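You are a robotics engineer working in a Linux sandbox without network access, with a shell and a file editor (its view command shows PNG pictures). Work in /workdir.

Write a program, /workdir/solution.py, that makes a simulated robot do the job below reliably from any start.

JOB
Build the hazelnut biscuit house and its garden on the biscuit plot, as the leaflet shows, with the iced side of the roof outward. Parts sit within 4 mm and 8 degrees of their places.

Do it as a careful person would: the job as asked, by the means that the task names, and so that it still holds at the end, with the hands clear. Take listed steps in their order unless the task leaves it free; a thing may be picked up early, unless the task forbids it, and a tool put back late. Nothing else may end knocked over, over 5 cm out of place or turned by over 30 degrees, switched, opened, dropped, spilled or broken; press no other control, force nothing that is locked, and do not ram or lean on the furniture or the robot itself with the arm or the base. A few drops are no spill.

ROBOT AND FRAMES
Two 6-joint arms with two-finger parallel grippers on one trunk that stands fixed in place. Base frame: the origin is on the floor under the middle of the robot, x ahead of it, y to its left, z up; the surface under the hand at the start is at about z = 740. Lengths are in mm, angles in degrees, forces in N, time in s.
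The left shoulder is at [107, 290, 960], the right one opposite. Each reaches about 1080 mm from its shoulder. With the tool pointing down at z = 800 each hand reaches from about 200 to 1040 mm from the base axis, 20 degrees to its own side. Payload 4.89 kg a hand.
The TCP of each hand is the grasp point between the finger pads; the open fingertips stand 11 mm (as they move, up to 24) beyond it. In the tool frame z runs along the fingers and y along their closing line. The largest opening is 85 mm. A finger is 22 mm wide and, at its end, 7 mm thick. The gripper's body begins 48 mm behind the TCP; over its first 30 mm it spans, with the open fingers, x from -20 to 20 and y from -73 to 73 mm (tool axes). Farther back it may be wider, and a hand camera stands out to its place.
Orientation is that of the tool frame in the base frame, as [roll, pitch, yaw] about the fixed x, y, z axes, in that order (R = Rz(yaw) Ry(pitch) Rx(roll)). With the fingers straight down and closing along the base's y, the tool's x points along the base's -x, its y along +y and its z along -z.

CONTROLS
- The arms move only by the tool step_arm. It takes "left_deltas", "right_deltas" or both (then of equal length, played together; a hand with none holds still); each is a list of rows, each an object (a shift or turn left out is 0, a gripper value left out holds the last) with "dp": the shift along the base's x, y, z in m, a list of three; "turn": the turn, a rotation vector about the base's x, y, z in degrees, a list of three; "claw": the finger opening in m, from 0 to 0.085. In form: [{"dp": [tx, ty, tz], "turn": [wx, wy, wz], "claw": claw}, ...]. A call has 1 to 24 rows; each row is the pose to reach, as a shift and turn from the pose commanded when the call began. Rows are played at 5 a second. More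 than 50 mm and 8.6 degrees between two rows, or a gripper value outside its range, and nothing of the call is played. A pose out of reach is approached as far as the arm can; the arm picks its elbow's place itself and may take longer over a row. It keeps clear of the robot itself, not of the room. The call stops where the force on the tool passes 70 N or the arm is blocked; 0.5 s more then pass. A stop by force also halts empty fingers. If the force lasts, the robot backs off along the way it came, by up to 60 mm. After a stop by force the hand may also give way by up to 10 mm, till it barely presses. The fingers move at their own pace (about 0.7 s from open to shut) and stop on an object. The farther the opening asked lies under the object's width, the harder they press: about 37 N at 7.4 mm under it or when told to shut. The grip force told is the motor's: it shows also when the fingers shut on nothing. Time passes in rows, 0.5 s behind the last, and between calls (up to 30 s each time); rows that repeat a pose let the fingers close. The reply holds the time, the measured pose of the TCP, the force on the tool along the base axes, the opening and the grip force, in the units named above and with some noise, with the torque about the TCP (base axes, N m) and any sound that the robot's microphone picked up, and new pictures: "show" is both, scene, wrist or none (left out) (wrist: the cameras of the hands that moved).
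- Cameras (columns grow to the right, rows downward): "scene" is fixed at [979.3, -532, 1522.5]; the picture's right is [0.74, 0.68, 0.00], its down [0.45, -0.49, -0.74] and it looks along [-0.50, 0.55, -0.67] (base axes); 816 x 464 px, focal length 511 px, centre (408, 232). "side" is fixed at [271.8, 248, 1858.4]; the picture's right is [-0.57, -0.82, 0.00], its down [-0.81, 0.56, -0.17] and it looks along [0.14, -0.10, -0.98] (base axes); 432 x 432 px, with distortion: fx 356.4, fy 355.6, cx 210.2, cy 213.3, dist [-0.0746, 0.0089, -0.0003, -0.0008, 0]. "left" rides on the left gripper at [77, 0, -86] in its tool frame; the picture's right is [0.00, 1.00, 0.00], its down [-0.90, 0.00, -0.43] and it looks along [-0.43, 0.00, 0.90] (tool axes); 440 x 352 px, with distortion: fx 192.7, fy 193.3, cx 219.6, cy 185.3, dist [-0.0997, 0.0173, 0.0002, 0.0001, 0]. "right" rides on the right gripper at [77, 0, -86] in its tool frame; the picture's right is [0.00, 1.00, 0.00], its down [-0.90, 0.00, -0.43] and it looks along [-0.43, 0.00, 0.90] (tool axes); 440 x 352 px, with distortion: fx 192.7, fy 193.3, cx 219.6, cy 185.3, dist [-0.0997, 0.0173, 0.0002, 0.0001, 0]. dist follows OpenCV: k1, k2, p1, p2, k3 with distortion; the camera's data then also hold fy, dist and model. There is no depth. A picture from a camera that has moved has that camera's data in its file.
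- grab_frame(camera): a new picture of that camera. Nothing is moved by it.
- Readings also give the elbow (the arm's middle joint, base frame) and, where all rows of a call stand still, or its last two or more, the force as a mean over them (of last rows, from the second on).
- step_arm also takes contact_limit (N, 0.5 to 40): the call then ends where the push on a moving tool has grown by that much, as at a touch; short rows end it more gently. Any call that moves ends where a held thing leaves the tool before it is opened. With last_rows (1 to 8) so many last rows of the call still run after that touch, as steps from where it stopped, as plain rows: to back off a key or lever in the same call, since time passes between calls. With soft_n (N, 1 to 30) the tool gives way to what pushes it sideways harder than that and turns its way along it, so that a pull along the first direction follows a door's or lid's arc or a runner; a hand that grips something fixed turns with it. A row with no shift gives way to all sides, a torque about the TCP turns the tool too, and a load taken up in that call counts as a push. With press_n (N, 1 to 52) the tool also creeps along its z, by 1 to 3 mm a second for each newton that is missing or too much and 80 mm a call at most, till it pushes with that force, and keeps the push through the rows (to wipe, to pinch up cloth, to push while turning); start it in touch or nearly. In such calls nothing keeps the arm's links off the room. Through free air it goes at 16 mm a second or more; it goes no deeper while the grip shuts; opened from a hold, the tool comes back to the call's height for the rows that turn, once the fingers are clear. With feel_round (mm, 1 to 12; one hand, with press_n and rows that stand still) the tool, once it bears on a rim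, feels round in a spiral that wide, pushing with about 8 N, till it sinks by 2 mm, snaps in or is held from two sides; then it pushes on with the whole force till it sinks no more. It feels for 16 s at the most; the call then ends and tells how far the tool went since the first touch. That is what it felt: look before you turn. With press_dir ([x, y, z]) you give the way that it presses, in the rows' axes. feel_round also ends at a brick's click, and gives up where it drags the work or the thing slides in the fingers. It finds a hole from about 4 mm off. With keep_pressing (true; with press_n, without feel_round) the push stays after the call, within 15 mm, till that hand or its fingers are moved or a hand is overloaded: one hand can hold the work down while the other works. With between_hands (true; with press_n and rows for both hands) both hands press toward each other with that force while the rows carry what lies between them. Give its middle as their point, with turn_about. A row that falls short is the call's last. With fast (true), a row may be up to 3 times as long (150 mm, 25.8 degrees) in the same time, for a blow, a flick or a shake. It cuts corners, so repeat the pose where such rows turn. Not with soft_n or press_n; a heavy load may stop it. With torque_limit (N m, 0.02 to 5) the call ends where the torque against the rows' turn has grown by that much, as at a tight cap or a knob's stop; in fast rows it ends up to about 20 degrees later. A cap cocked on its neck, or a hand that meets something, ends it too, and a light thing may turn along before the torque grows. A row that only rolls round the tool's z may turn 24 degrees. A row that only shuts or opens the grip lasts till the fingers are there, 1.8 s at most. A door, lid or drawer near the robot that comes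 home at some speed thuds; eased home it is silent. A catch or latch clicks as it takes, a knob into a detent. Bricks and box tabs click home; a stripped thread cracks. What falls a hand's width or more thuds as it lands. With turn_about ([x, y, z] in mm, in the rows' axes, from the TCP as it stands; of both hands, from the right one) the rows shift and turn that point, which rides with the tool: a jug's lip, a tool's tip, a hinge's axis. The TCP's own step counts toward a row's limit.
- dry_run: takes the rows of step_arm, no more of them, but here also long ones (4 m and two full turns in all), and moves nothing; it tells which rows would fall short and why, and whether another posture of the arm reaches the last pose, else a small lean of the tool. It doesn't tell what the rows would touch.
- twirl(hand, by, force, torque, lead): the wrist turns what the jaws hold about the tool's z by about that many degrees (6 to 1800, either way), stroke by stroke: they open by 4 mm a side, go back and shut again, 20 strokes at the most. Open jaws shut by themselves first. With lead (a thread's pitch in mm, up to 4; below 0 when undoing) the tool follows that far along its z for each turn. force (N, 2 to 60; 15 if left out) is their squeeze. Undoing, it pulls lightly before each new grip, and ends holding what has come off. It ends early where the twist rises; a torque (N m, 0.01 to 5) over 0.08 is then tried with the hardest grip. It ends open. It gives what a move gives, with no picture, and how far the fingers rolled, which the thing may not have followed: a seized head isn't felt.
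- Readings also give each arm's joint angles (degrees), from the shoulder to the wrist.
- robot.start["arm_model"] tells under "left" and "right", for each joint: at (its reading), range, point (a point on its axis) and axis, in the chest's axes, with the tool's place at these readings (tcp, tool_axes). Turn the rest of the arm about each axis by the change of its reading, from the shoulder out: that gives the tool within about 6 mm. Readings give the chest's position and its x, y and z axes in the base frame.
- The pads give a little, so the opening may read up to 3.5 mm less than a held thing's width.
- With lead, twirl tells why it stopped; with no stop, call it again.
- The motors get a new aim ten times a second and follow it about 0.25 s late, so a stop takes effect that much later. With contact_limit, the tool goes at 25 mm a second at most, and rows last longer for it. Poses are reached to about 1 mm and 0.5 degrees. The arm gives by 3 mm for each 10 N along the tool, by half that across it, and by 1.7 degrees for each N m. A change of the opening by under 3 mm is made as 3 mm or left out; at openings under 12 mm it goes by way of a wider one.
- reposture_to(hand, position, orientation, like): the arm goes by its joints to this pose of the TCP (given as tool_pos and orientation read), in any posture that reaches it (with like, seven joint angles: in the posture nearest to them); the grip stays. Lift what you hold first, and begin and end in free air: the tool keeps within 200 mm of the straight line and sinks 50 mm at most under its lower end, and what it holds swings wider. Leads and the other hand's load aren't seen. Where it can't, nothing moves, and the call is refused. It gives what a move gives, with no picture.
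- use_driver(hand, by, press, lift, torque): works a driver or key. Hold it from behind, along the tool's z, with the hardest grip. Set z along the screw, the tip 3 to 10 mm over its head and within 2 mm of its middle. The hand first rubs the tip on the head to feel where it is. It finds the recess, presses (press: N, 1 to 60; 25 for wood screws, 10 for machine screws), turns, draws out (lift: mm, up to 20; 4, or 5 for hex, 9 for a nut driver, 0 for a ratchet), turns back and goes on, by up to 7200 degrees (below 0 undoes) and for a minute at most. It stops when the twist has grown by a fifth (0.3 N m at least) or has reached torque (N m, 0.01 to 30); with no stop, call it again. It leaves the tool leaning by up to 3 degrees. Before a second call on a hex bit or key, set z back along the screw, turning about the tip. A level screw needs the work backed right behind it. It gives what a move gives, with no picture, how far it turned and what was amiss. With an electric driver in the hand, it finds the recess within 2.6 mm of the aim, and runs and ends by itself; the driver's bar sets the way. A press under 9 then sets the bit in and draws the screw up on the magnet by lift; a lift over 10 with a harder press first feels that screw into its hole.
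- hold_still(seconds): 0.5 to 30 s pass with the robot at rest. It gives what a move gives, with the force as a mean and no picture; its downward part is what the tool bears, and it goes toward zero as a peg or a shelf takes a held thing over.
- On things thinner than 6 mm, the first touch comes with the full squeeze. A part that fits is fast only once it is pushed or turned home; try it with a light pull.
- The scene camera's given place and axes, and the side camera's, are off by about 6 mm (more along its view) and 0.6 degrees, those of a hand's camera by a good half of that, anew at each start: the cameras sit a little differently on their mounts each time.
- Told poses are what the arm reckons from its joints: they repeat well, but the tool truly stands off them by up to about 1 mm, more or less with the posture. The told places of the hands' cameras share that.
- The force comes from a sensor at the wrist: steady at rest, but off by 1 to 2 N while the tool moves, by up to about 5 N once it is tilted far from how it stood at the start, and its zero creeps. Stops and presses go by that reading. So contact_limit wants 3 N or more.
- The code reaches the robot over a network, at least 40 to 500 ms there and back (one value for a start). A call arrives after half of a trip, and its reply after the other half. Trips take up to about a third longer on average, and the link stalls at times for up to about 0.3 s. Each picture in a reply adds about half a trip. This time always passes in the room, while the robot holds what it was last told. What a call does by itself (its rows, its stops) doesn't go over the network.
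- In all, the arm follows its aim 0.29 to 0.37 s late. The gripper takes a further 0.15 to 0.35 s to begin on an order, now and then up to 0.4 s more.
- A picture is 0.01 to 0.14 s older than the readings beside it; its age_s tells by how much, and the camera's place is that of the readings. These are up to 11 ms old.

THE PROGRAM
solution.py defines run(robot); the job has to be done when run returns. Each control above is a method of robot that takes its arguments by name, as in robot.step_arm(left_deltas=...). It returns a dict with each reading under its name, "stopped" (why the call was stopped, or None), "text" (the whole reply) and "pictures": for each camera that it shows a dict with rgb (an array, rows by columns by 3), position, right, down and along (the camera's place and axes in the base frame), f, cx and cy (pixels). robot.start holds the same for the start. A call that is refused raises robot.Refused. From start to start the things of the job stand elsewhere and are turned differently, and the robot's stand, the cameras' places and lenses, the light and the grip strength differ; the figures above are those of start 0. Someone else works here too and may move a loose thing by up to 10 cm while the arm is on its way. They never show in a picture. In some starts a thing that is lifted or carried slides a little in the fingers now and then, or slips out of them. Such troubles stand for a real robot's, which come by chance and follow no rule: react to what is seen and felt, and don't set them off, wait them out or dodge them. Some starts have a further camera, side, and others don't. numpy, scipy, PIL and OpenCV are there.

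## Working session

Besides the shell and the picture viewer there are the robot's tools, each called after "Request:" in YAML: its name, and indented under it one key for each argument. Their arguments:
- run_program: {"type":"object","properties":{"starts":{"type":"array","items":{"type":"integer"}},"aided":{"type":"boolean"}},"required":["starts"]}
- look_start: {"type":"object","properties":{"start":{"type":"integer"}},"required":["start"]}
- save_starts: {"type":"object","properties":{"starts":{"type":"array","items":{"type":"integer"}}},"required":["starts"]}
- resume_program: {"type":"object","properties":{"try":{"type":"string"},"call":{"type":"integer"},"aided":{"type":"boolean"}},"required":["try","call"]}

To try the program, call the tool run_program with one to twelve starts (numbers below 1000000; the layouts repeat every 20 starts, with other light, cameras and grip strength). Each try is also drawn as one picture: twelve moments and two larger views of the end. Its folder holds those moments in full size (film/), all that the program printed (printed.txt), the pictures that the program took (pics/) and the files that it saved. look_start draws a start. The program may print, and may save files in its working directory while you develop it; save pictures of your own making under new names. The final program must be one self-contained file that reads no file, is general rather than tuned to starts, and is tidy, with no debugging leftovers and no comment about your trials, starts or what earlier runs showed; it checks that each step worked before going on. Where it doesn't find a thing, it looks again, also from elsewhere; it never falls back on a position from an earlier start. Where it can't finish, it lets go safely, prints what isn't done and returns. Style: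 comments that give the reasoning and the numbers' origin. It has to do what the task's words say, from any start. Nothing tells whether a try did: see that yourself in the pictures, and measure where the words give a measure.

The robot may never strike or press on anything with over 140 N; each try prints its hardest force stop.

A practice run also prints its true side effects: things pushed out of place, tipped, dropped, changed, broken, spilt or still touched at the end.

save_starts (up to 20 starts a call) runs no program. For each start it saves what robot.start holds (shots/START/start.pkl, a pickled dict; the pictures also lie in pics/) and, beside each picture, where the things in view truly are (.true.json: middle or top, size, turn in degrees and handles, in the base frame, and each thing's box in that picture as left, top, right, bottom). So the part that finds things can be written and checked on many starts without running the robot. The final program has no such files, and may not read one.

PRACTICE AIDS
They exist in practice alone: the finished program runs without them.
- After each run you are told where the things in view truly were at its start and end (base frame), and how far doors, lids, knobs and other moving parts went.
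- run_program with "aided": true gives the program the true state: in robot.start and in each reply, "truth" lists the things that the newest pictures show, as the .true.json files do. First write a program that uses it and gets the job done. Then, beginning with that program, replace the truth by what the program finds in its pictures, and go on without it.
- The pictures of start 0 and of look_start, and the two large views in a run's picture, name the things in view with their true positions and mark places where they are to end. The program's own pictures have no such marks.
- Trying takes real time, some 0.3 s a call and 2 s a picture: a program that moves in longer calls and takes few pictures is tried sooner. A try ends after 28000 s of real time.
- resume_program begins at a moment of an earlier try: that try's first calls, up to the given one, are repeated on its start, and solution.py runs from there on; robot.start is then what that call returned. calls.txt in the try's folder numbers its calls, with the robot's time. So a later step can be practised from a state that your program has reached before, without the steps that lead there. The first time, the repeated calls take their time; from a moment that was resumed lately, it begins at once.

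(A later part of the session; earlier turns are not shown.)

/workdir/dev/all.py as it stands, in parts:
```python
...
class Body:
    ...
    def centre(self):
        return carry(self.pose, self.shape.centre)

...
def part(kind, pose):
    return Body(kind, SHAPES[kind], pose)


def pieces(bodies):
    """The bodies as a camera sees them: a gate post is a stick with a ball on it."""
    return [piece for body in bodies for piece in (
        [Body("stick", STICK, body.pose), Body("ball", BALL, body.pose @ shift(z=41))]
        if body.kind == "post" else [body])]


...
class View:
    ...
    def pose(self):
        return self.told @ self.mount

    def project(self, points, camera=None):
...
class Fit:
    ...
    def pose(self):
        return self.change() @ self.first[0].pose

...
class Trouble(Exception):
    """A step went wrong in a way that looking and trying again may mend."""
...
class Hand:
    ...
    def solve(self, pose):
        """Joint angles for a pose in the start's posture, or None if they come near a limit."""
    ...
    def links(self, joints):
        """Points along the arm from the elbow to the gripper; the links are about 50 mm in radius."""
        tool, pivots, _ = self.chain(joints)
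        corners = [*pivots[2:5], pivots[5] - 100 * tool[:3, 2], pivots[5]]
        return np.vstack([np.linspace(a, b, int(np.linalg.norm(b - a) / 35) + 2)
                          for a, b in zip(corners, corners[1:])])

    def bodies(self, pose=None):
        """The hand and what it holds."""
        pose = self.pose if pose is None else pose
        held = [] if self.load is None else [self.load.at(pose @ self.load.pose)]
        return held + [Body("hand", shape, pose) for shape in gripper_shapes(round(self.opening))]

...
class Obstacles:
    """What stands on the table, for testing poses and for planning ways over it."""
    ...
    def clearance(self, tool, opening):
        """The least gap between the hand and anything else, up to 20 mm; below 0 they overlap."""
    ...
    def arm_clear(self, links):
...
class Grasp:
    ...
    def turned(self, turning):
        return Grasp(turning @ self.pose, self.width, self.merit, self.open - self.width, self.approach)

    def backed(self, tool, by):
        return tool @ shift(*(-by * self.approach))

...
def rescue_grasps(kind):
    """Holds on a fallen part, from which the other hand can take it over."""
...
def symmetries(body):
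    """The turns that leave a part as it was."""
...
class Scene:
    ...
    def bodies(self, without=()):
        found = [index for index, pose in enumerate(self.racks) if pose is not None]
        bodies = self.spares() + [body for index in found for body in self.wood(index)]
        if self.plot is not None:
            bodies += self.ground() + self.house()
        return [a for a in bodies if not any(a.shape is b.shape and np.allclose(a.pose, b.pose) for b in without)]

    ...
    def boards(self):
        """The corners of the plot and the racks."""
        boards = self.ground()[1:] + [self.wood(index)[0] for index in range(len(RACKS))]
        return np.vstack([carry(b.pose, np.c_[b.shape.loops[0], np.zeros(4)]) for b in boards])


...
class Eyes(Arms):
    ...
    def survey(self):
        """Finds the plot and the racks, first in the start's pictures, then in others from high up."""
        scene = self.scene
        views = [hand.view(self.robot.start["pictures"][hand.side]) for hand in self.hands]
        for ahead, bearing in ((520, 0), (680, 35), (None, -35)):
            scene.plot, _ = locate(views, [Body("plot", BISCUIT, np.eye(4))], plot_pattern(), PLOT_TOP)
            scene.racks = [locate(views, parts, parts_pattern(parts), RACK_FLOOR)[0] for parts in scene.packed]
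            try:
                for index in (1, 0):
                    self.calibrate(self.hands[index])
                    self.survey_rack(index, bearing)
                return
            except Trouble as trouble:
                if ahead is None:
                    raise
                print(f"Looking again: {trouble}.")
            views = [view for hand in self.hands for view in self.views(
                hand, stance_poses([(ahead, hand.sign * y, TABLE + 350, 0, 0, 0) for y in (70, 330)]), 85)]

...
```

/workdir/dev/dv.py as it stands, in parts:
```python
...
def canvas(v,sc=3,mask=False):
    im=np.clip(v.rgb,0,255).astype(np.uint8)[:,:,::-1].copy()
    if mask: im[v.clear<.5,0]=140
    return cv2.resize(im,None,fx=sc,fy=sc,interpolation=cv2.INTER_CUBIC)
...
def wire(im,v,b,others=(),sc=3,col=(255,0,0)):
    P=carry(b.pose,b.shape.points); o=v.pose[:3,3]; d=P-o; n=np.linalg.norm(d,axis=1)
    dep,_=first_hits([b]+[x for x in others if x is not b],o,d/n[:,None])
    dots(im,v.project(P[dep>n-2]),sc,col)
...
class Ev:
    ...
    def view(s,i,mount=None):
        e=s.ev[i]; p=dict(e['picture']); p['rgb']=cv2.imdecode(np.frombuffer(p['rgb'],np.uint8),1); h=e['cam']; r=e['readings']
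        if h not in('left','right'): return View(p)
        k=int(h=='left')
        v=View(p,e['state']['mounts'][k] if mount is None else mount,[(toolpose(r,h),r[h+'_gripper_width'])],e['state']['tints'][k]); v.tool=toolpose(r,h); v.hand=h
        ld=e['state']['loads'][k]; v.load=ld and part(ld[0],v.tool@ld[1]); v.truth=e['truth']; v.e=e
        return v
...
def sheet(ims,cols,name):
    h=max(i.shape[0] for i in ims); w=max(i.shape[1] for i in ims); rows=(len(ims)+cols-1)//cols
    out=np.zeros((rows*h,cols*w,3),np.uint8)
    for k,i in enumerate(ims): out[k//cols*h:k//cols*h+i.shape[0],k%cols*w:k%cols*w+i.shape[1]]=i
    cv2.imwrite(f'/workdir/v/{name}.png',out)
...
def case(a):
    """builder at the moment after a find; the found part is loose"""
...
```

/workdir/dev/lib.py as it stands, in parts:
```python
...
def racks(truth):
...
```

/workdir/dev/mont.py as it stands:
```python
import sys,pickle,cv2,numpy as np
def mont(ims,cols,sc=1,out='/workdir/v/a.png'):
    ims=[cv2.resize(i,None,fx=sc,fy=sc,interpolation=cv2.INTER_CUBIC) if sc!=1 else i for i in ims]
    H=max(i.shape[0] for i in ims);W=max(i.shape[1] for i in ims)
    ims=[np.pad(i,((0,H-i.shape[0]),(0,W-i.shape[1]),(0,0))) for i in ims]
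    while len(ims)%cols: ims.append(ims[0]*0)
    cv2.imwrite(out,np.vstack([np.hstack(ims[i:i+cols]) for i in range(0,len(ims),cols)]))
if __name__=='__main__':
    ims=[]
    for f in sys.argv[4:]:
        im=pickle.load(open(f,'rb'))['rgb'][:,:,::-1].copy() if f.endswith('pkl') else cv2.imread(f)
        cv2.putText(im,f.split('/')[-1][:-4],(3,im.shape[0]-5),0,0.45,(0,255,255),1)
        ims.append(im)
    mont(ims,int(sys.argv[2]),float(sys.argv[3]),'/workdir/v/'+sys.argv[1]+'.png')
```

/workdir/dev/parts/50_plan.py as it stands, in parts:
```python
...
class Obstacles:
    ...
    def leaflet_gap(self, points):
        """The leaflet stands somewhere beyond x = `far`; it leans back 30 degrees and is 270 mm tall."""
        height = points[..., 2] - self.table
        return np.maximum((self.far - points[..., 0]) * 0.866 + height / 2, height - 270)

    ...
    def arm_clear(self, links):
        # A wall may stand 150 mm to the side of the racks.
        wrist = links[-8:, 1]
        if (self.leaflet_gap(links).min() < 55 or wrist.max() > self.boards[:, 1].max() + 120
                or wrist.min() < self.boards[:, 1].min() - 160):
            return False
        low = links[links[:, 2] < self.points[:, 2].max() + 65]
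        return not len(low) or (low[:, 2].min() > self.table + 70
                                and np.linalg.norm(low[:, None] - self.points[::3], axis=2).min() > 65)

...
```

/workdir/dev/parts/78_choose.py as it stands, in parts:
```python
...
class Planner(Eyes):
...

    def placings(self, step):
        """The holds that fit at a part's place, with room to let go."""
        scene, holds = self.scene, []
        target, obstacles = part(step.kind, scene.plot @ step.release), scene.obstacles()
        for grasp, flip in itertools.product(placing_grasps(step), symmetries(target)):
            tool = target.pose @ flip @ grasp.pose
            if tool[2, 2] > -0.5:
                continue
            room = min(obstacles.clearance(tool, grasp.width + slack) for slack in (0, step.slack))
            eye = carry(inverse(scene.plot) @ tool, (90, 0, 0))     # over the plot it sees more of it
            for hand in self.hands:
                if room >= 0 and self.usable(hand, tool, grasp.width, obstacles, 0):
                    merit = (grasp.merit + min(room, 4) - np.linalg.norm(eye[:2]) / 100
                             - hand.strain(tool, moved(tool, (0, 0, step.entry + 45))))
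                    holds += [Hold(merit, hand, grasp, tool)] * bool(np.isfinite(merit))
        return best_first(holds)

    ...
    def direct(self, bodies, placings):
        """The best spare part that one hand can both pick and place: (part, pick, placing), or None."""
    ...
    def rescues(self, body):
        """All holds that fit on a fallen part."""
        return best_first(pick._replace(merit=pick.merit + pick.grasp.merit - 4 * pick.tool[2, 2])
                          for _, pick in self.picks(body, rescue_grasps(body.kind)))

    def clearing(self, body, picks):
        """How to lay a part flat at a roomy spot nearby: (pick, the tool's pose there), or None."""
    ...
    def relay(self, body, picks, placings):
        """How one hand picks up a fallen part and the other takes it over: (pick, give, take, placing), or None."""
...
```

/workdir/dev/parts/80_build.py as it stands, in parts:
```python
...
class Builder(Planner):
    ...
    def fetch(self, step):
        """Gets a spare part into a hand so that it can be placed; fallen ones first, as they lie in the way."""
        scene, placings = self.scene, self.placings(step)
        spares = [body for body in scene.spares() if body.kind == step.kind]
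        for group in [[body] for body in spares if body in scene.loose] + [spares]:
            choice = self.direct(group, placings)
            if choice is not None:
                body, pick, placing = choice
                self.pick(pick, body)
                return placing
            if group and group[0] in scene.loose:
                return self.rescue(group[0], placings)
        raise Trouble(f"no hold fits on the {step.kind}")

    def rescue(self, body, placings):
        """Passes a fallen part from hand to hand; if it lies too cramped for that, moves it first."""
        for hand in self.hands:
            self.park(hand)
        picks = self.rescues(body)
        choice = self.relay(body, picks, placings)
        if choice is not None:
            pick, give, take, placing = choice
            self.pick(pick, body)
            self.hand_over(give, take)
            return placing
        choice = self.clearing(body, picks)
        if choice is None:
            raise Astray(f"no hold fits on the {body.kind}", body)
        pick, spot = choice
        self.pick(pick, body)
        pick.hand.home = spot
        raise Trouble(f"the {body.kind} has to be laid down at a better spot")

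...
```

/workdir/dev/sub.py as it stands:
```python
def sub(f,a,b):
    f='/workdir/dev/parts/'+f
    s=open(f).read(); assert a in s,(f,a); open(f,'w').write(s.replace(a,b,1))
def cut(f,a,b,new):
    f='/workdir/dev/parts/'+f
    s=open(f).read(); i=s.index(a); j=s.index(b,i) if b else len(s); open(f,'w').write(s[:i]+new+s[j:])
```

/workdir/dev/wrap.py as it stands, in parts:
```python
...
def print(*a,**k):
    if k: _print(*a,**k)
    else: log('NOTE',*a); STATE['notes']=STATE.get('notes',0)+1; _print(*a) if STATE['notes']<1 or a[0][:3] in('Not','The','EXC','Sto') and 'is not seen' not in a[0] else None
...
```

```bash
cd /workdir/dev; cat nt.py gal.py sm.py sub.py lg.sh; python3 nt.py '022*' | cut -c1-420
```

```text
# nt.py run... : notes per step
import sys,re,glob
for r in sys.argv[1:]:
  for d in sorted(glob.glob('/workdir/runs/'+r)):
    out=d.split('/')[-1]; last=None; prev=None; n=0
    for l in open(d+'/log.txt'):
        m=re.search(r'===== (.*)',l); t=l.split()[0].split('.')[0] if l.split() else ''
        if m:
            if m.group(1)!=last: out+='\n%s %s:'%(t,m.group(1))
            last=m.group(1); continue
        m=re.search(r'NOTE (.*)',l)
        if m:
            s=m.group(1)
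            s=re.sub(r'^[A-Z][a-z ]+: ','',s); s=re.sub(r'np.float64|array|the |[\[\]()\']','',s); s=re.sub(r' +',' ',s)
            if s.startswith('SIMULATED'): s='DROP@'+('ins' if 'insert' in s else 'bring' if 'bring' in s else 'lift'); prev='x'; out+=' '+s; skip=1; continue
            if 'slipped' in s and prev=='x': prev=None; continue
            m=re.match(r'found (.*?) (\d+)\. (-?\d+)\. (\d+)\. up ?(\S+) (\S+) (\S+) ?err ?(.*?) ?pictures to (\d+)',s)
            if m:
                e=m.group(8); e='' if e=='None' else ' e%.0f'%sum(float(x)**2 for x in e.split())**.5
                s='F%s(z%s y%.1f%s)'%(m.group(9),m.group(4),abs(float(m.group(6))),e)
            m=re.match(r'relay (\w)\w+, (\S+), ?(\S+)',s)
            if m: s='R0' if s=='relay None' else 'R%s%s/%s'%m.groups()
            s=re.sub(r'(doorway |window )?(gable|wall|roof|door|roll|chimney|foot|crown|fence|post)\b ?','',s) if 'GIVEN' not in s and 'not seen at' not in s else s
            s=s.replace('fingers met something on their way to','MET').replace('has to be laid down at a better spot','RELOC').replace('is not found','NF').replace('no hold fits on','NOHOLD').replace('is not seen where it should be','UNSEEN').replace('was not gripped','NOGRIP').replace('there is no room for fingers at','NOROOM').replace('slipped out of fingers','SLIP').replace('is not where it was','GONE').replace('does not go in','NOTIN').replace('is not seen at its place','AMISS').replace('relay None','R0').rstrip('. ')
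            if s==prev: out+='+'
            else: out+=' '+s
            prev=s
    print(out)
# gal.py run:index ... : two views of the part found at that picture (state of the next picture)
from dv import *
ims=[]; cache={}
for a in sys.argv[1:]:
    r,i=a.split(':'); i=int(i); r=r.replace('s','_start')
    E=cache.get(r) or cache.setdefault(r,Ev(r)); sc=E.scene(min(i+1,len(E.ev)-1))
    body=([x for x in sc.lost+sc.loose if 'junk' not in x.kind] or sc.loose)[-1]
    for j in (i-4,i-1):
        v=E.view(j); im=canvas(v,3)
        for p in pieces([body]): wire(im,v,p,E.scene(j).bodies(),3)
        h=int(3*max(body.shape.radius+25,70)*193/np.linalg.norm(body.centre-v.pose[:3,3])); c=(v.project(body.centre)+.5)*3
        im=cv2.resize(cv2.getRectSubPix(im,(2*h,2*h),(float(c[0]),float(c[1]))),(240,240),interpolation=cv2.INTER_AREA)
        cv2.putText(im,a[3:]+' '+body.kind,(3,14),0,.45,(0,0,255),1); ims.append(im)
sheet(ims,6,'a')
# sm.py run... : one line per step
import sys,re,glob
for r in sys.argv[1:]:
  for d in sorted(glob.glob('/workdir/runs/'+r)):
    out=d.split('/')[-1]
    for l in open(d+'/log.txt'):
        m=re.search(r'===== (.*)',l)
        if m: out+='\n%s %s:'%(l.split()[0].split('.')[0],m.group(1)); continue
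        m=re.search(r"fit \[(.*?)\] (.*?) (\d+) step \[(.*?)\].*sup (\S+) seen (\d+)",l)
        if m and '\n' in out:
            v=[float(x) for x in m.group(4).split()]
            tag={'plot':'P'}.get(m.group(2),'W' if 'watch' in m.group(1) else 'f')
            big=max(map(abs,v))>(1.5)
            out+=' %s(%s%s/%s)'%(tag,','.join('%.0f'%x if abs(x)>9 else '%.1f'%x for x in v).replace('-0.0','0').replace('0.0','0')+' ' if big else '',m.group(5).lstrip('0'),m.group(6)); continue
        m=re.search(r'grip/fingers.* w (\S+) (\S+)',l)
        if m and float(m.group(1))<19: out+=' g%s|%.0f'%(m.group(1),float(m.group(2))); continue
        m=re.search(r'#(\d+) (.) (\S*)feel/follow.* F \[(.*?)\] w \S+ \S+ (.*)',l)
        if m and (m.group(5).strip() or 'insert' in m.group(3)): out+=' %s%s%s'%(m.group(2),'ins' if 'insert' in m.group(3) else m.group(3),'!%.0f'%float(m.group(4).split()[2]) if m.group(5).strip() else ''); continue
        m=re.search(r'(TROUBLE|NOTE) (.*)',l)
        if m: out+=' <<%s>>'%m.group(2)
    print(out)
def sub(f,a,b):
    f='/workdir/dev/parts/'+f
    s=open(f).read(); assert a in s,(f,a); open(f,'w').write(s.replace(a,b,1))
def cut(f,a,b,new):
    f='/workdir/dev/parts/'+f
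    s=open(f).read(); i=s.index(a); j=s.index(b,i) if b else len(s); open(f,'w').write(s[:i]+new+s[j:])
#!/bin/bash
# lg.sh run from to : compact log between two robot times
awk -v a=$2 -v b=${3:-99999} '$1+0>=a && $1+0<=b && $1 ~ /^[0-9.]+$/' /workdir/runs/$1/log.txt | sed -E "s/\[ +/[/g; s/ +/ /g; s#/along/follow##; s#/follow##; s/\{'contact_limit': ([0-9.]+)\}/L\1/; s/'//g; s/dp \[[^]]*\] //; s/stopped in row ([0-9]+) \([a-z ]*\): the force on the tool changed.*/TOUCH \1/" | { [ -n "$F" ] && cat || grep -v " fit "; } | cut -c1-${W:-190}
022_start11
78 left wall:
141 right wall: DROP@bring F33(z759 y0.9 e1) Rr74.0/0.,
310 doorway gable:
359 window gable: DROP@bring F57(z807 y0.0 e1)
488 door:
534 left roof panel: DROP@bring F79(z758 y1.0 e0) Rl83.2/0.5,
765 right roof panel: DROP@ins F105(z761 y1.0 e1) Rr83.2/-0.5,
950 ridge roll: The ridge roll AMISS F127(z886 y1.0)
1070 chimney:
1133 left fir foot: DROP@bring F144(z779 y0.0 e0)
1218 right fir foot: DROP@bring NF F174(z749 y1.0 e0) Rl42.0/0., NOGRIP Rl42.0/0., arm was stopped on its way+++ F190(z750 y1.0 e1) Rl42.0/0.,
1698 left fir crown: DROP@bring F210(z757 y0.9 e0) R0 NOHOLD F220(z757 y0.9 e0) R0 NOHOLD F230(z757 y0.9 e0) R0 NOHOLD F240(z757 y0.9 e0) R0 NOHOLD F250(z758 y0.9 e1) R0 NOHOLD F260(z757 y0.9 e0) R0 NOHOLD F270(z757 y0.9 e0) R0 NOHOLD F280(z757 y0.9 e0) R0 NOHOLD F290(z757 y0.9 e0) R0 NOHOLD F300(z757 y0.9 e0) GIVEN UP left fir crown
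2282 right fir crown: DROP@ins F313(z799 y0.0 e1)
2369 left side fence: DROP@bring F325(z747 y1.0 e1) Rl60.0/0., NOGRIP Rl60.0/0., MET F341(z749 y0.9 e0) Rl60.0/0.,
2718 right side fence:
2767 left front fence:
2808 right front fence:
2850 left gate post: DROP@bring F377(z777 y0.0 e1)
3003 right gate post: DROP@bring F394(z801 y0.2 e90) R0 NOHOLD F404(z746 y0.3 e1) Rl12.0/0.5, The house and its garden are built
022_start12
70 left wall: DROP@ins F28(z788 y0.0 e2)
153 right wall: DROP@ins F41(z787 y0.0 e2)
242 doorway gable: DROP@bring F53(z809 y0.6 e1) R0 NOHOLD F63(z809 y0.6 e1) R0 NOHOLD F73(z809 y0.6 e1) R0 NOHOLD F83(z809 y0.5 e2) R0 NOHOLD F93(z809 y0.6 e1) R0 NOHOLD F103(z809 y0.6 e1) R0 NOHOLD F113(z809 y0.6 e1) R0 NOHOLD F123(z809 y0.6 e1) R0 NOHOLD F133(z809 y0.6 e1) R0 NOHOLD F143(z809 y0.6 e1) GIVEN UP doorway gable
938 window gable: DROP@bring F155(z760 y1.0 e2) Rr14.4/0., UNSEEN NF F197(z759 y0.9 e1) Rr14.4/0., UNSEEN SLIP NF F262(z764 y0.9 e3) Rr54.5/-0.5, The left wall AMISS The right wall AMISS The window gable AMISS NF++ GIVEN UP left wall
2527 right wall: NOHOLD+++++++++ GIVEN UP right wall
2549 door: DROP@bring F410(z774 y0.1) Rl7.0/0.,
2692 chimney:
2729 left fir foot:
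2792 right fir foot: DROP@bring F443(z788 y0.1 e2) right fir NOTIN F473(z788 y0.1 e1)
3078 left fir crown: DROP@ins F492(z806 y0.0 e1) R0 NOHOLD F500(z806 y0.0 e1) R0 NOHOLD F508(z806 y0.0 e1) R0 NOHOLD F516(z805 y0.0 e1) R0 NOHOLD F524(z805 y0.0 e1) R0 NOHOLD F532(z805 y0.0 e1) R0 NOHOLD F540(z805 y0.0 e1) R0 NOHOLD F548(z805 y0.0 e1) R0 NOHOLD F556(z806 y0.0 e1) R0 NOHOLD F564(z805 y0.0 e1) GIVEN UP left fir crown
3716 right fir crown: DROP@ins F577(z804 y0.0 e2) R0 NOHOLD F587(z804 y0.0 e1) R0 NOHOLD F597(z804 y0.0 e2) R0 NOHOLD F607(z804 y0.0 e2) R0 NOHOLD F617(z804 y0.0 e2) R0 NOHOLD F627(z804 y0.0 e2) R0 NOHOLD F637(z804 y0.0 e2) R0 NOHOLD F647(z804 y0.1 e1) R0 NOHOLD F657(z804 y0.0 e2) R0 NOHOLD F667(z804 y0.0 e2) GIVEN UP right fir crown
4354 left side fence: DROP@bring arm was stopped on its way F687(z758 y1.0 e0) R0 MET R0 arm fell short+ R0 arm fell short+ R0 arm was stopped on its way R0 arm was stopped on its way R0 arm was stopped on its way R0 arm fell short+ R0 arm was stopped on its way R0 arm fell short+ GIVEN UP left side fence right side , left front , right front , left gate , right gate
022_start13
69 left wall: DROP@bring F27(z789 y0.3 e1) Rr7.0/0.,
231 right wall: NOROOM+++++++++ GIVEN UP right wall
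384 door: DROP@bring F66(z744 y1.0) R0 RELOC F78(z744 y1.0) R0 RELOC F90(z744 y1.0) R0 RELOC F102(z744 y1.0) R0 RELOC F114(z744 y1.0) R0 RELOC F126(z744 y1.0) R0 RELOC F138(z744 y1.0) R0 RELOC F150(z744 y1.0) R0 RELOC F162(z749 y0.9) R0 RELOC F174(z744 y1.0) GIVEN UP door
1181 chimney: DROP@bring F184(z752 y1.0) R0 NOHOLD F191(z753 y1.0) R0 NOHOLD F198(z753 y1.0) R0 NOHOLD F205(z753 y1.0) R0 NOHOLD F212(z753 y1.0) R0 NOHOLD F219(z753 y1.0) R0 NOHOLD F226(z753 y1.0) R0 NOHOLD F233(z753 y1.0) R0 NOHOLD F240(z753 y1.0) R0 NOHOLD NF F254(z752 y1.1) GIVEN UP chimney
1849 left fir foot:
1885 right fir foot: DROP@ins F272(z778 y0.0 e2)
1963 left fir crown: DROP@bring F284(z751 y0.8 e1) R0 NOGRIP R0 RELOC arm was stopped on its way arm fell short arm was stopped on its way++++ GIVEN UP left fir crown
2223 right fir crown: DROP@bring F317(z763 y1.0 e1) Rr52.0/-0.5,
2393 left side fence: DROP@bring F336(z749 y1.0 e100) Rl60.0/0., SLIP F348(z748 y1.0 e99) Rl60.0/-0.5, arm was stopped on its way F360(z748 y1.0 e99) Rl60.0/-0.5, arm was stopped on its way F372(z748 y1.0 e99) Rl60.0/-0.5, arm was stopped on its way F387(z749 y1.0 e101) Rl60.0/0., arm was stopped on its way F402(z743 y1.0 e104) R0 NOHOLD F412(z743 y1.0 e105) R0 NOHOLD F422(z743 y1.0 e104) R0 NOHOLD F432(z743 y1.0 e10
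3251 right side fence: NOHOLD+++++++++ GIVEN UP right side fence left front , right front , left gate , right gate
022_start2
75 left wall: DROP@ins F29(z788 y0.0 e2)
167 right wall:
221 doorway gable:
262 window gable: DROP@bring F51(z788 y0.8 e1) Rr14.4/0., UNSEEN one arm is in others way F65(z763 y1.0 e1) Rr14.4/-0.5, UNSEEN F79(z763 y1.0 e0) Rr14.4/-0.5, UNSEEN F93(z763 y1.0 e1) Rr14.4/-0.5, UNSEEN F107(z763 y1.0 e0) Rr14.4/-0.5, UNSEEN F121(z763 y1.0 e1) Rr14.4/-0.5, UNSEEN F135(z763 y1.0 e1) Rr14.4/-0.5, UNSEEN F149(z763 y1.0 e1) Rr14.4/-0.5, UNSEEN F163(z763 y1.0 e1) Rr14.4/-0.5, UNSEEN F177(z763 y1.0 e1) GI
1393 door: DROP@bring F187(z763 y1.0) Rr28.0/0.,
1541 chimney:
1594 left fir foot: DROP@bring F211(z788 y0.0 e1) left fir NOTIN F241(z788 y0.0 e1)
1949 right fir foot: DROP@bring F268(z753 y1.0 e1) R0 RELOC F280(z764 y1.0 e1) Rl42.0/0.,
2218 left fir crown: DROP@bring F300(z799 y0.0 e1) R0 NOHOLD F310(z799 y0.0 e2) R0 NOHOLD F320(z799 y0.0 e2) R0 NOHOLD F330(z799 y0.0 e2) R0 NOHOLD F340(z799 y0.0 e1) R0 NOHOLD F350(z799 y0.0 e2) R0 NOHOLD F360(z799 y0.0 e2) R0 NOHOLD F370(z799 y0.0 e1) R0 NOHOLD F380(z799 y0.0 e1) R0 NOHOLD F390(z799 y0.0 e2) GIVEN UP left fir crown
2813 right fir crown: DROP@ins F403(z799 y0.0 e1)
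2891 left side fence: DROP@bring NF F433(z769 y0.3 e133) R0 NOHOLD NF F492(z769 y0.2 e135) R0 NOHOLD NF F551(z767 y0.2 e136) R0 NOHOLD NF+ F634(z766 y0.7 e64) R0 NOHOLD NF++ GIVEN UP left side fence
4958 right side fence: DROP@bring F780(z780 y0.0 e1) R0 NOHOLD F790(z780 y0.0 e1) R0 NOHOLD F800(z780 y0.0 e1) R0 NOHOLD F810(z780 y0.0 e1) R0 NOHOLD F820(z780 y0.0 e1) R0 NOHOLD F830(z780 y0.0 e1) R0 NOHOLD F840(z780 y0.0 e1) R0 NOHOLD F850(z780 y0.0 e1) R0 NOHOLD F860(z780 y0.0 e1) R0 NOHOLD F870(z780 y0.0 e1) GIVEN UP right side fence
5640 left front fence: DROP@bring F881(z780 y0.0 e53)
5766 right front fence: DROP@bring arm was stopped on its way F906(z768 y0.1 e2)
5908 left gate post: DROP@ins F924(z778 y0.0 e1)
6010 right gate post: The house and its garden are built
022_start4
79 left wall: DROP@ins F28(z787 y0.0 e1)
164 right wall:
217 doorway gable:
262 window gable:
306 door:
350 left roof panel:
398 right roof panel: DROP@bring F65(z796 y0.0 e1)
519 ridge roll: DROP@bring F82(z902 y0.0) R0 NOHOLD F92(z900 y1.0) R0 NOHOLD F102(z900 y1.0) R0 NOHOLD F112(z900 y1.0) NOGRIP R0 NOHOLD F124(z899 y1.0) R0 NOHOLD F134(z900 y1.0) NOGRIP R0 NOHOLD F146(z899 y1.0) NOGRIP GIVEN UP ridge roll
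1206 chimney: DROP@ins F161(z825 y0.0) R0 NOHOLD F171(z824 y0.0) R0 NOHOLD F181(z825 y0.0) R0 NOHOLD F191(z823 y0.0) R0 NOHOLD F201(z815 y0.0)
1594 left fir foot:
1647 right fir foot: DROP@bring F218(z788 y0.0 e1)
1791 left fir crown:
1837 right fir crown: DROP@bring F240(z763 y1.0 e1) Rr52.0/0.5, MET F253(z764 y1.0 e1) Rr52.0/0., SLIP F264(z763 y1.0 e1) Rr52.0/0., UNSEEN F277(z763 y1.0 e1) Rr52.0/0.5, The right fir foot AMISS F296(z763 y1.0 e1)
2412 right fir foot: R0 NOGRIP R0 NOGRIP R0 RELOC F312(z755 y0.9 e1) R0 RELOC F324(z747 y1.0 e0) R0 RELOC F336(z756 y0.9 e1) R0 RELOC F348(z756 y0.9 e1) R0 RELOC F360(z748 y1.0 e0) R0 RELOC F372(z750 y1.0 e0) GIVEN UP right fir foot
3058 left side fence: DROP@bring F384(z779 y0.0 e1)
3198 right side fence:
3237 left front fence:
3272 right front fence:
3308 left gate post: DROP@ins F417(z804 y0.1 e52) R0 NOHOLD F427(z766 y0.9 e1) R0 NOHOLD F437(z766 y1.0 e1) R0 NOHOLD F447(z766 y1.0 e1) R0 NOHOLD F457(z766 y1.0 e1) R0 NOHOLD F467(z766 y1.0 e1) R0 NOHOLD F477(z766 y1.0 e1) R0 NOHOLD F487(z766 y1.0 e1) R0 NOHOLD F497(z766 y1.0 e1) R0 NOHOLD F507(z766 y1.0 e1) GIVEN UP left gate post
4037 right gate post: plot was not where it should be arm fell short++++++++++++ GIVEN UP right gate post arm fell short++++++++++++ The house and its garden are built
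022_start5
71 left wall: DROP@bring F27(z763 y1.0 e1) Rr65.0/0.5, SLIP F39(z762 y1.0 e2) Rr65.0/0.5, NOGRIP Rr65.0/-0.5, NOGRIP Rr65.0/0.,
380 right wall:
418 doorway gable: DROP@ins NF++ GIVEN UP doorway gable
834 window gable: DROP@ins NF++ GIVEN UP window gable
1186 door: DROP@bring F199(z763 y0.9) R0 RELOC F211(z743 y1.0) Rl28.0/0., The left wall AMISS The right wall AMISS NF++ GIVEN UP left wall
1843 right wall: NOHOLD+++++++++ GIVEN UP right wall
1843 chimney: DROP@bring F302(z753 y1.0) R0 NOHOLD F308(z754 y1.0) R0 NOHOLD F314(z754 y1.0) R0 NOHOLD F320(z754 y1.0) R0 NOHOLD F326(z753 y1.0) R0 NOHOLD F332(z754 y1.0) R0 NOHOLD F340(z768 y1.0) Rr18.0/0., NOTIN F355(z768 y1.0) Rr18.0/0., NOTIN F370(z766 y1.0) Rr18.0/0., arm fell short F383(z766 y1.0) GIVEN UP chimney
2890 left fir foot: DROP@ins F395(z764 y1.0 e2) Rl52.0/-0.5, UNSEEN Rl52.0/-0.5, UNSEEN Rl52.0/0.5, there is no way within reach+ F406(z764 y1.0 e2) Rl52.0/0.5, there is no way within reach+ F417(z764 y1.0 e2) Rl52.0/0.5, there is no way within reach+ F428(z764 y1.0 e1) Rl52.0/0.5, there is no way within reach+ F439(z764 y1.0 e1) Rl52.0/0.5, there is no way within reach+ out of reach F450(z764 y1.0 e2) Rl52.0/0.5, th
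022_start6
81 left wall: DROP@bring F27(z781 y0.0 e1)
235 right wall: DROP@ins F46(z788 y0.0 e0)
319 doorway gable: DROP@bring F58(z763 y1.0 e1) Rr50.0/0.,
527 window gable:
576 door: DROP@bring F84(z787 y0.0)
708 left roof panel:
751 right roof panel: DROP@bring F106(z764 y1.0 e1) Rr17.6/-0.5, MET Rr17.6/0.5, GONE F120(z764 y1.0 e1) Rr83.2/0.5, MET Rr83.2/-0.5, MET Rr17.6/0.5, MET Rr17.6/-0.5, MET Rr17.6/0.5, one arm is in others way+ F142(z764 y1.0 e1) Rr17.6/0.5, MET Rr17.6/-0.5, MET GIVEN UP right roof panel
1193 chimney:
1239 left fir foot: DROP@bring F163(z776 y0.0 e1)
1373 right fir foot:
1425 left fir crown: SLIP F186(z788 y0.0 e2)
1546 right fir crown: DROP@ins F204(z799 y0.0 e1)
1628 left side fence: DROP@lift F216(z768 y0.0 e1)
1785 right side fence:
1826 left front fence: DROP@bring F241(z743 y1.0 e84) Rl60.0/0.,
2009 right front fence: DROP@bring F260(z767 y1.0 e1) R0 NOHOLD F270(z767 y1.0 e1) R0 NOHOLD F280(z767 y1.0 e1) R0 NOHOLD F290(z767 y1.0 e1) R0 NOHOLD F300(z767 y1.0 e1) R0 NOHOLD F310(z767 y1.0 e1) R0 NOHOLD F320(z767 y1.0 e1) R0 NOHOLD F330(z767 y1.0 e1) R0 NOHOLD F340(z767 y1.0 e1) R0 NOHOLD F350(z767 y1.0 e1) GIVEN UP right front fence
2567 left gate post: DROP@bring F362(z779 y0.8 e279) R0 NOHOLD F372(z773 y0.0 e474) Rr12.0/-0.5, NOGRIP Rr12.0/-0.5, NOGRIP Rr12.0/0., NOGRIP Rl12.0/0.5, NOGRIP Rl12.0/0., NOGRIP Rr12.0/0., NOGRIP Rr12.0/0.5, NOROOM Rr12.0/-0.5, NOGRIP GIVEN UP left gate post
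3169 right gate post: DROP@bring arm fell short+ F417(z777 y0.0 e2) right gate NOTIN F430(z777 y0.0 e2) The right gate post AMISS F445(z796 y0.0 e2) R0 NOHOLD F455(z795 y0.0 e1) R0 NOHOLD F465(z795 y0.0 e2) R0 NOHOLD F475(z795 y0.0 e1) R0 NOHOLD F485(z795 y0.0 e1) R0 NOHOLD F495(z795 y0.0 e1) R0 NOHOLD F505(z795 y0.0 e1) R0 NOHOLD F515(z795 y0.0 e1) GIVEN UP right gate post The house and its garden are built
022_start9
66 left wall: DROP@ins F28(z788 y0.0 e1)
133 right wall:
181 doorway gable:
218 window gable: DROP@ins F51(z819 y0.0 e1)
282 door: DROP@bring F63(z743 y1.0) R0 RELOC F75(z749 y0.9) R0 RELOC F87(z748 y0.9) R0 RELOC F99(z744 y1.0) R0 RELOC F111(z744 y1.0) R0 RELOC F123(z744 y1.0) R0 RELOC F135(z743 y1.0) R0 RELOC F147(z764 y1.0) Rl28.0/0.,
1052 left roof panel:
1084 right roof panel: DROP@bring F171(z764 y1.0 e1) Rr17.6/0.5, MET Rr17.6/-0.5, MET Rr17.6/-0.5, MET Rr17.6/0.5, MET Rr83.2/-0.5, MET Rr83.2/0.5, MET Rr83.2/-0.5, MET Rr83.2/0.5, MET Rr17.6/-0.5,
1365 ridge roll: NOGRIP
1463 chimney:
1504 left fir foot: DROP@bring F218(z788 y0.0 e1) R0 NOHOLD F228(z788 y0.0 e1) R0 NOHOLD F238(z788 y0.0 e1) R0 NOHOLD F248(z788 y0.0 e1) R0 NOHOLD F258(z788 y0.0 e1) R0 NOHOLD F268(z788 y0.0 e1) R0 NOHOLD F278(z788 y0.0 e1) R0 NOHOLD F288(z788 y0.0 e1) R0 NOHOLD F298(z788 y0.0 e1) R0 NOHOLD F308(z788 y0.0 e1) GIVEN UP left fir foot
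2044 right fir foot:
2078 left side fence:
2111 right side fence:
2145 left front fence:
2179 right front fence:
2213 left gate post:
2250 right gate post: DROP@bring F350(z795 y0.1 e91) R0 NOHOLD F360(z764 y0.1 e128) R0 NOHOLD F370(z776 y0.0 e0) The house and its garden are built
```

```bash
cd /workdir/dev; cat > t.py <<'E'
from sub import *
sub('78_choose.py','''    def placings(self, step):
        """The holds that fit at a part's place, with room to let go."""
        scene, holds = self.scene, []
        target, obstacles = part(step.kind, scene.plot @ step.release), scene.obstacles()
''','''    def placings(self, step, without=()):
        """The holds that fit at a part's place, with room to let go."""
        scene, holds = self.scene, []
        target, obstacles = part(step.kind, scene.plot @ step.release), scene.obstacles(without)
''')
cut('80_build.py','        scene, placings = self.scene, self.placings(step)','    def rescue(','''        scene = self.scene
        spares = [body for body in scene.spares() if body.kind == step.kind]
        fallen = [body for body in spares if body in scene.loose][:1]
        placings = self.placings(step, fallen)
        choice = self.direct(fallen or spares, placings)
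        if choice is not None:
            body, pick, placing = choice
            self.pick(pick, body)
            return placing
        if not fallen:
            raise Trouble(f"no hold fits on the {step.kind}")
        return self.rescue(fallen[0], placings)

''')
sub('50_plan.py','''        # A wall may stand 150 mm to the side of the racks.
        wrist = links[-8:, 1]
        if (self.leaflet_gap(links).min() < 55 or wrist.max() > self.boards[:, 1].max() + 120
                or wrist.min() < self.boards[:, 1].min() - 160):
            return False
''','''        # A window sill juts out to within 165 mm of the left rack, 240 mm over the table; its wall is 60 mm farther.
        aside = links[:, 1] - self.boards[:, 1].max() - 55 * (links[:, 2] > self.table + 400)
        if self.leaflet_gap(links).min() < 55 or aside.max() > 98:
            return False
''')
E
python3 t.py
cat > cs.py <<'E'
# cs.py case... : offline plan for found parts
from dv import *
CASES='s11:33 s11:79 s11:105 s11:174 s11:210 s11:325 s11:404 s12:53 s12:155 s12:410 s12:443 s12:492 s12:577 s12:687 s13:27 s13:66 s13:284 s13:317 s13:336 s13:402 s2:51 s2:65 s2:187 s2:211 s2:268 s2:300 s2:780 s4:240 s4:296 s4:312 s4:437 s5:27 s5:199 s5:340 s5:395 s6:58 s6:106 s6:241 s6:260 s6:445 s9:63 s9:171 s9:218'.split()
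for a in sys.argv[1:] or ['022'+c for c in CASES]:
    E,b,body,step=case(a); t=time.time()
    pl=b.placings(step,[body]); r='direct' if b.direct([body],pl) else None; n=''
    if not r:
        picks=b.rescues(body); n=len(picks); c=b.relay(body,picks,pl)
        if c: g=c[0].grasp; r='relay %s w%.0f gape %.0f tilt %.1f'%(c[0].hand.side,g.width,g.open-g.width,g.approach[0])
        else:
            c=b.clearing(body,picks); r='clear w%.0f to %s'%(c[0].grasp.width,(c[1]-c[0].tool)[:3,3].round()) if c else 'NONE'
    print(a,body.kind,body.centre.round(),'y%.1f'%abs(body.pose[2,1]),len(pl),n,r,'%.0fs'%(time.time()-t),flush=True)
E
(python3 t8.py $(seq 0 19) | cut -c1-250 > t8.out &) ; timeout 570 python3 cs.py; cat t8.out
```

```text
022s11:33 wall [ 476. -207.  758.] y1.0 108 45 relay right w74 gape 10 tilt 0.0 4s
022s11:79 roof [471.  77. 758.] y1.0 4 32 relay left w83 gape 2 tilt 0.5 1s
022s11:105 roof [ 621. -194.  761.] y1.0 4 16 relay right w83 gape 2 tilt -0.5 1s
022s11:174 foot [594. 159. 749.] y1.0 18 24 relay left w42 gape 14 tilt 0.0 2s
022s11:210 crown [604. 245. 756.] y1.0 24 0 NONE 1s
022s11:325 fence [613. 155. 750.] y1.0 24 36 relay left w60 gape 14 tilt 0.0 2s
022s11:404 post [470.  41. 749.] y1.0 34 16 relay left w12 gape 14 tilt 0.5 7s
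022s12:53 doorway gable [ 688. -356.  809.] y0.5 36 8 NONE 4s
022s12:155 window gable [ 683. -180.  760.] y1.0 36 23 relay right w14 gape 14 tilt 0.0 3s
022s12:410 door [573. 191. 774.] y0.1 60 200 relay left w7 gape 14 tilt 0.0 8s
022s12:443 foot [664.  56. 788.] y0.0 24  direct 1s
022s12:492 crown [ 776. -110.  806.] y0.0 20  direct 0s
022s12:577 crown [ 551. -100.  804.] y0.0 24  direct 1s
022s12:687 fence [711. 215. 758.] y1.0 24 0 NONE 1s
022s13:27 wall [ 522. -269.  789.] y0.3 108 172 relay right w7 gape 14 tilt 0.0 4s
022s13:66 door [492.  95. 744.] y1.0 16 8 clear w54 to [ 10. -30.  20.] 1s
022s13:284 crown [704.  86. 752.] y0.8 24 16 clear w76 to [-110.  -29.   13.] 2s
022s13:317 crown [ 680. -142.  761.] y1.0 14 8 relay right w52 gape 14 tilt -0.5 1s
022s13:336 fence [583.  94. 749.] y1.0 24 12 relay left w60 gape 14 tilt 0.0 1s
022s13:402 fence [573.  96. 744.] y1.0 24 0 NONE 0s
022s2:51 window gable [ 665. -303.  788.] y0.8 36 32 relay right w14 gape 14 tilt 0.0 3s
022s2:65 window gable [ 613. -203.  764.] y1.0 36 4 relay right w14 gape 14 tilt -0.5 2s
022s2:187 door [748. -29. 764.] y1.0 16 40 relay right w28 gape 14 tilt 0.0 2s
022s2:211 foot [617.  31. 788.] y0.0 16  direct 0s
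022s2:268 foot [644. 103. 753.] y1.0 24 40 clear w55 to [ -0. -31.  11.] 3s
022s2:300 crown [ 605. -103.  799.] y0.0 24 0 NONE 1s
022s2:780 fence [670.  71. 781.] y0.0 24  direct 1s
022s4:240 crown [438. -78. 761.] y1.0 24 8 relay right w52 gape 14 tilt 0.5 1s
022s4:296 foot [ 426. -217.  766.] y1.0 0 32 clear w42 to [ 31. -79.  -6.] 1s
022s4:312 foot [ 449. -275.  753.] y0.9 0 32 clear w42 to [ 20. -27.   5.] 1s
022s4:437 post [563. -11. 764.] y1.0 20 0 NONE 4s
022s5:27 wall [697. -41. 761.] y1.0 108 4 relay right w65 gape 14 tilt 0.5 2s
022s5:199 door [613.  -7. 763.] y0.9 16 8 clear w54 to [-107.   30.  -20.] 1s
022s5:340 chimney [ 765. -217.  768.] y1.0 48 268 relay right w18 gape 14 tilt 0.0 8s
022s5:395 foot [733.  42. 762.] y1.0 24 4 relay left w52 gape 14 tilt -0.5 1s
022s6:58 doorway gable [537. -61. 763.] y1.0 36 24 relay right w50 gape 14 tilt 0.0 2s
022s6:106 roof [ 556. -156.  761.] y1.0 4 30 relay right w18 gape 2 tilt -0.5 1s
022s6:241 fence [306.  95. 744.] y1.0 16 36 relay left w60 gape 14 tilt 0.0 2s
022s6:260 fence [581. -54. 766.] y1.0 12 0 NONE 1s
022s6:445 post [503. -60. 796.] y0.0 48  direct 3s
022s9:63 door [346.   4. 744.] y1.0 16 16 clear w54 to [30.  0. 20.] 2s
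022s9:171 roof [ 507. -264.  762.] y1.0 4 30 relay right w18 gape 2 tilt 0.5 1s
022s9:218 foot [559.  72. 788.] y0.0 18  direct 1s
```

```bash
cd /workdir/dev; cat t8.out; cat > gal2.py <<'E'
# one wide view per case
from dv import *
ims=[]
for a in sys.argv[1:]:
    E,b,body,step=case(a); i=int(a.split(':')[1])
    for j in (i-4,i-1):
        v=E.view(j); im=canvas(v,3)
        for p in pieces([body]): wire(im,v,p,E.scene(j).bodies(),3)
        h=int(3*max(body.shape.radius+50,95)*193/np.linalg.norm(body.centre-v.pose[:3,3])); c=(v.project(body.centre)+.5)*3
        im=cv2.resize(cv2.getRectSubPix(im,(2*h,2*h),(float(c[0]),float(c[1]))),(230,230),interpolation=cv2.INTER_AREA)
        cv2.putText(im,a[3:]+' '+body.kind,(3,14),0,.45,(0,0,255),1); ims.append(im)
sheet(ims,6,'a')
E
python3 gal2.py 022s11:210 022s12:53 022s12:687 022s13:66 022s13:284 022s13:402 022s2:268 022s2:300 022s4:296 022s4:437 022s5:199 022s6:260
```

```text
(no output)
```

View /workdir/v/a.png

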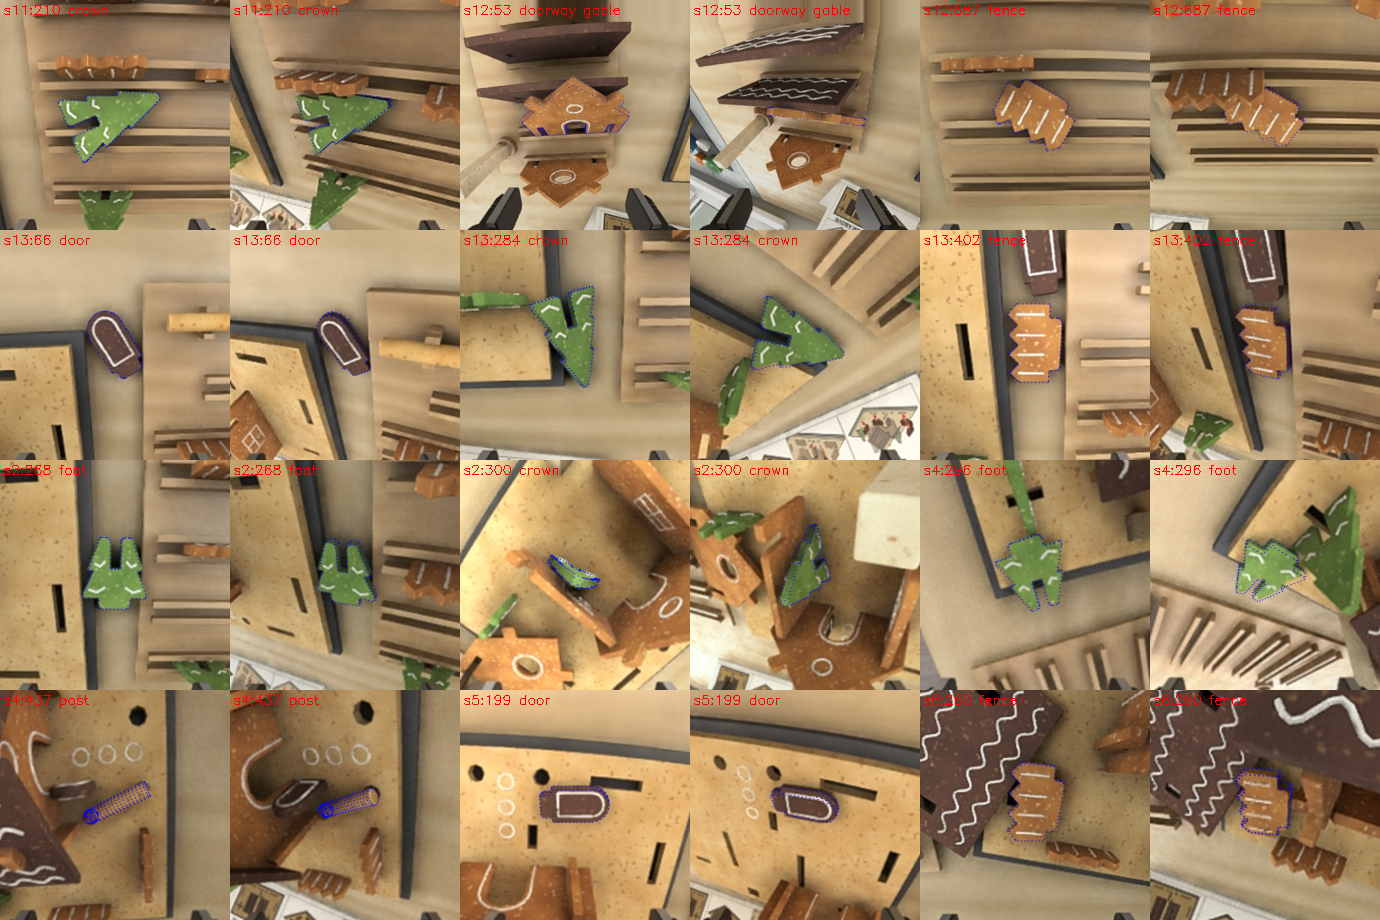

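```bash
cd /workdir/dev; cat t8.out; cat > why.py <<'E'
from dv import *
for a in sys.argv[1:]:
    E,b,body,step=case(a); sc=b.scene; ob=sc.obstacles([body]); C=collections.Counter()
    for given,flip in itertools.product(rescue_grasps(body.kind),symmetries(body)):
        g=given.turned(flip); T=body.pose@g.pose
        if T[2,2]>-.45: continue
        key=(round(g.width),round(g.approach[0],1))
        cs=[ob.clearance(T,g.width)]+[ob.clearance(g.backed(T,by),g.open) for by in (0,4,18,35)]
        if min(cs)<.3:
            k=int(np.argmin(cs)); TT,w=(T,g.width) if k==0 else (g.backed(T,(0,4,18,35)[k-1]),g.open)
            who=min(ob.bodies,key=lambda x:Obstacles([x],-1e4,ob.boards+(1e3,0,0)).clearance(TT,w)); c=Obstacles([who],-1e4,ob.boards+(1e3,0,0)).clearance(TT,w)
            C[key+((who.kind if c<.3 else 'table/leaflet'),round(min(cs)))]+=1
        else:
            r=[]
            for h in b.hands:
                j=h.solve(T); r.append('reach' if j is None else 'ok' if ob.arm_clear(h.links(j)) else 'arm')
            C[key+tuple(r)]+=1
    print(a,body.kind,body.centre.round(),ob.far,ob.boards[:,1].max())
    D=collections.defaultdict(list)
    for k,v in C.items(): D[k[:2]].append('%s/%s:%d'%(k[2],k[3],v))
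    for k in D: print('   ',k,' '.join(D[k]))
E
python3 why.py 022s11:210 022s12:687 022s13:402 022s4:437 022s5:199 022s5:27| cut -c1-200
```

```text
022s11:210 crown [604. 245. 756.] 772.9867742153072 394.05763309985304
    (52, np.float64(0.0)) fence/-3:4 rack/-4:4
    (52, np.float64(0.5)) fence/-3:4 fence/-7:4
    (52, np.float64(-0.5)) fence/-7:4 fence/-3:4
    (76, np.float64(0.0)) rack/-3:4 rack/-4:4
    (76, np.float64(0.5)) rack/-3:8
    (76, np.float64(-0.5)) rack/-3:8
    (43, np.float64(0.0)) fence/-4:4 rack/-5:4
    (43, np.float64(0.5)) fence/-6:6 fence/-5:2
    (43, np.float64(-0.5)) fence/-5:2 fence/-6:6
    (30, np.float64(0.0)) fence/-4:4 rack/-5:4
    (30, np.float64(0.5)) fence/-5:4 fence/-6:2 fence/-3:2
    (30, np.float64(-0.5)) fence/-3:2 fence/-5:4 fence/-6:2
022s12:687 fence [711. 215. 758.] 858.7541522927646 344.6270823454712
    (60, np.float64(0.0)) fence/-4:8
    (60, np.float64(0.5)) fence/-6:2 fence/-7:2 fence/-3:4
    (60, np.float64(-0.5)) fence/-3:4 fence/-6:2 fence/-7:2
    (41, np.float64(0.0)) rack/-3:4 rack/-4:4 rack/0:2 rack/-2:2 fence/-7:4
    (41, np.float64(0.5)) rack/-2:3 rack/-3:2 fence/-5:2 fence/-4:2 reach/arm:2 fence/0:1 fence/-7:2 fence/-6:2
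    (41, np.float64(-0.5)) fence/-5:2 fence/-4:2 rack/-2:3 rack/-3:2 fence/0:1 reach/arm:2 fence/-7:2 fence/-6:2
022s13:402 fence [573.  96. 744.] 781.2197082571017 346.75685490816153
    (60, np.float64(0.0)) junk door/-3:4 junk door/-5:4
    (60, np.float64(0.5)) junk door/-3:4 wall/-12:4
    (60, np.float64(-0.5)) junk door/-3:8
    (41, np.float64(0.0)) rack/-6:6 rack/-7:4 plot/-5:2 plot/-6:4
    (41, np.float64(0.5)) plot/-5:9 rack/-6:3 plot/-6:4
    (41, np.float64(-0.5)) plot/-5:9 rack/-6:3 plot/-6:4
022s4:437 post [563. -11. 764.] 730.3131401446478 353.4629704145034
    (12, np.float64(0.0)) roof/-10:9 roof/-23:10 plot/-5:41 roof/-25:6 board/-5:16 roof/-14:19 fence/-7:38 roof/-26:8 doorway gable/-33:4 fence/-9:14 roof/-15:23 doorway gable/-35:10 fence/-12:18 door
    (12, np.float64(0.5)) fence/-1:2 fence/-14:10 plot/-5:8 plot/-2:4 doorway gable/-17:6 doorway gable/-21:2 fence/-10:4 doorway gable/-20:4 fence/-13:8 fence/-2:2 doorway gable/-14:4 fence/-8:2 wall
    (12, np.float64(-0.5)) doorway gable/-17:6 doorway gable/-21:2 fence/-10:4 doorway gable/-20:4 fence/-13:8 fence/-1:2 fence/-14:10 plot/-5:8 plot/-2:4 doorway gable/-14:4 fence/-8:2 wall/-16:2 fen
022s5:199 door [613.  -7. 763.] 858.3670807040073 345.83170357490656
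    (28, np.float64(0.0)) wall/-14:8 wall/-11:4 wall/-12:4 plot/-5:4 plot/-4:4
    (28, np.float64(0.5)) wall/-7:6 wall/-6:2 wall/-8:2 wall/-11:2 plot/-5:8 wall/-12:2 wall/-14:2
    (28, np.float64(-0.5)) wall/-7:10 wall/-6:2 plot/-5:8 wall/-9:4
    (54, np.float64(0.0)) wall/-7:4 wall/-8:4
    (54, np.float64(0.5)) ok/ok:2 plot/-1:2 wall/-16:2 wall/-19:2
    (54, np.float64(-0.5)) wall/-16:2 wall/-19:2 ok/ok:2 plot/-1:2
022s5:27 wall [697. -41. 761.] 858.3007356207524 345.83170357490656
    (74, np.float64(0.0)) plot/-2:6 plot/-5:6 plot/-1:2 plot/-4:2
    (74, np.float64(0.5)) plot/-1:6 plot/-4:6 plot/-2:2 plot/-5:2
    (74, np.float64(-0.5)) plot/-1:6 plot/-4:6 plot/-2:2 plot/-5:2
    (65, np.float64(0.0)) plot/0:2 plot/-3:4 plot/-5:2
    (65, np.float64(0.5)) ok/ok:1 plot/-3:4 plot/0:1 plot/-4:2
    (65, np.float64(-0.5)) plot/0:1 plot/-3:4 ok/ok:1 plot/-4:2
```

```bash
cd /workdir/dev; cat t8.out; for r in 11 5 4 13; do echo == $r; grep -n "not gripped" ../runs/022_start$r/log.txt | grep TROUBLE | awk '{print $1,$2}' | head -4 | while read a t; do n=${a%%:*}; sed -n "$((n-14)),$((n))p" ../runs/022_start$r/log.txt | grep -E "grip/fingers|feel/follow|TROUBLE" | sed -E "s/.*(grip\/fingers|feel\/follow).*F (\[.*\]) w ([0-9.]+ [0-9.]+).*/\3/; s/.*TROUBLE//" | tr '\n' '|'; echo; done; done
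```

```text
== 11
56.0 0.2| the foot was not gripped|
74.4 0.0| the fence was not gripped|
== 5
 the wall was not gripped|
79.2 0.1| the wall was not gripped|
== 4
 the roll was not gripped|
 the roll was not gripped|
 the roll was not gripped|
56.5 0.1| the foot was not gripped|
== 13
85.2 0.0| the crown was not gripped|
```

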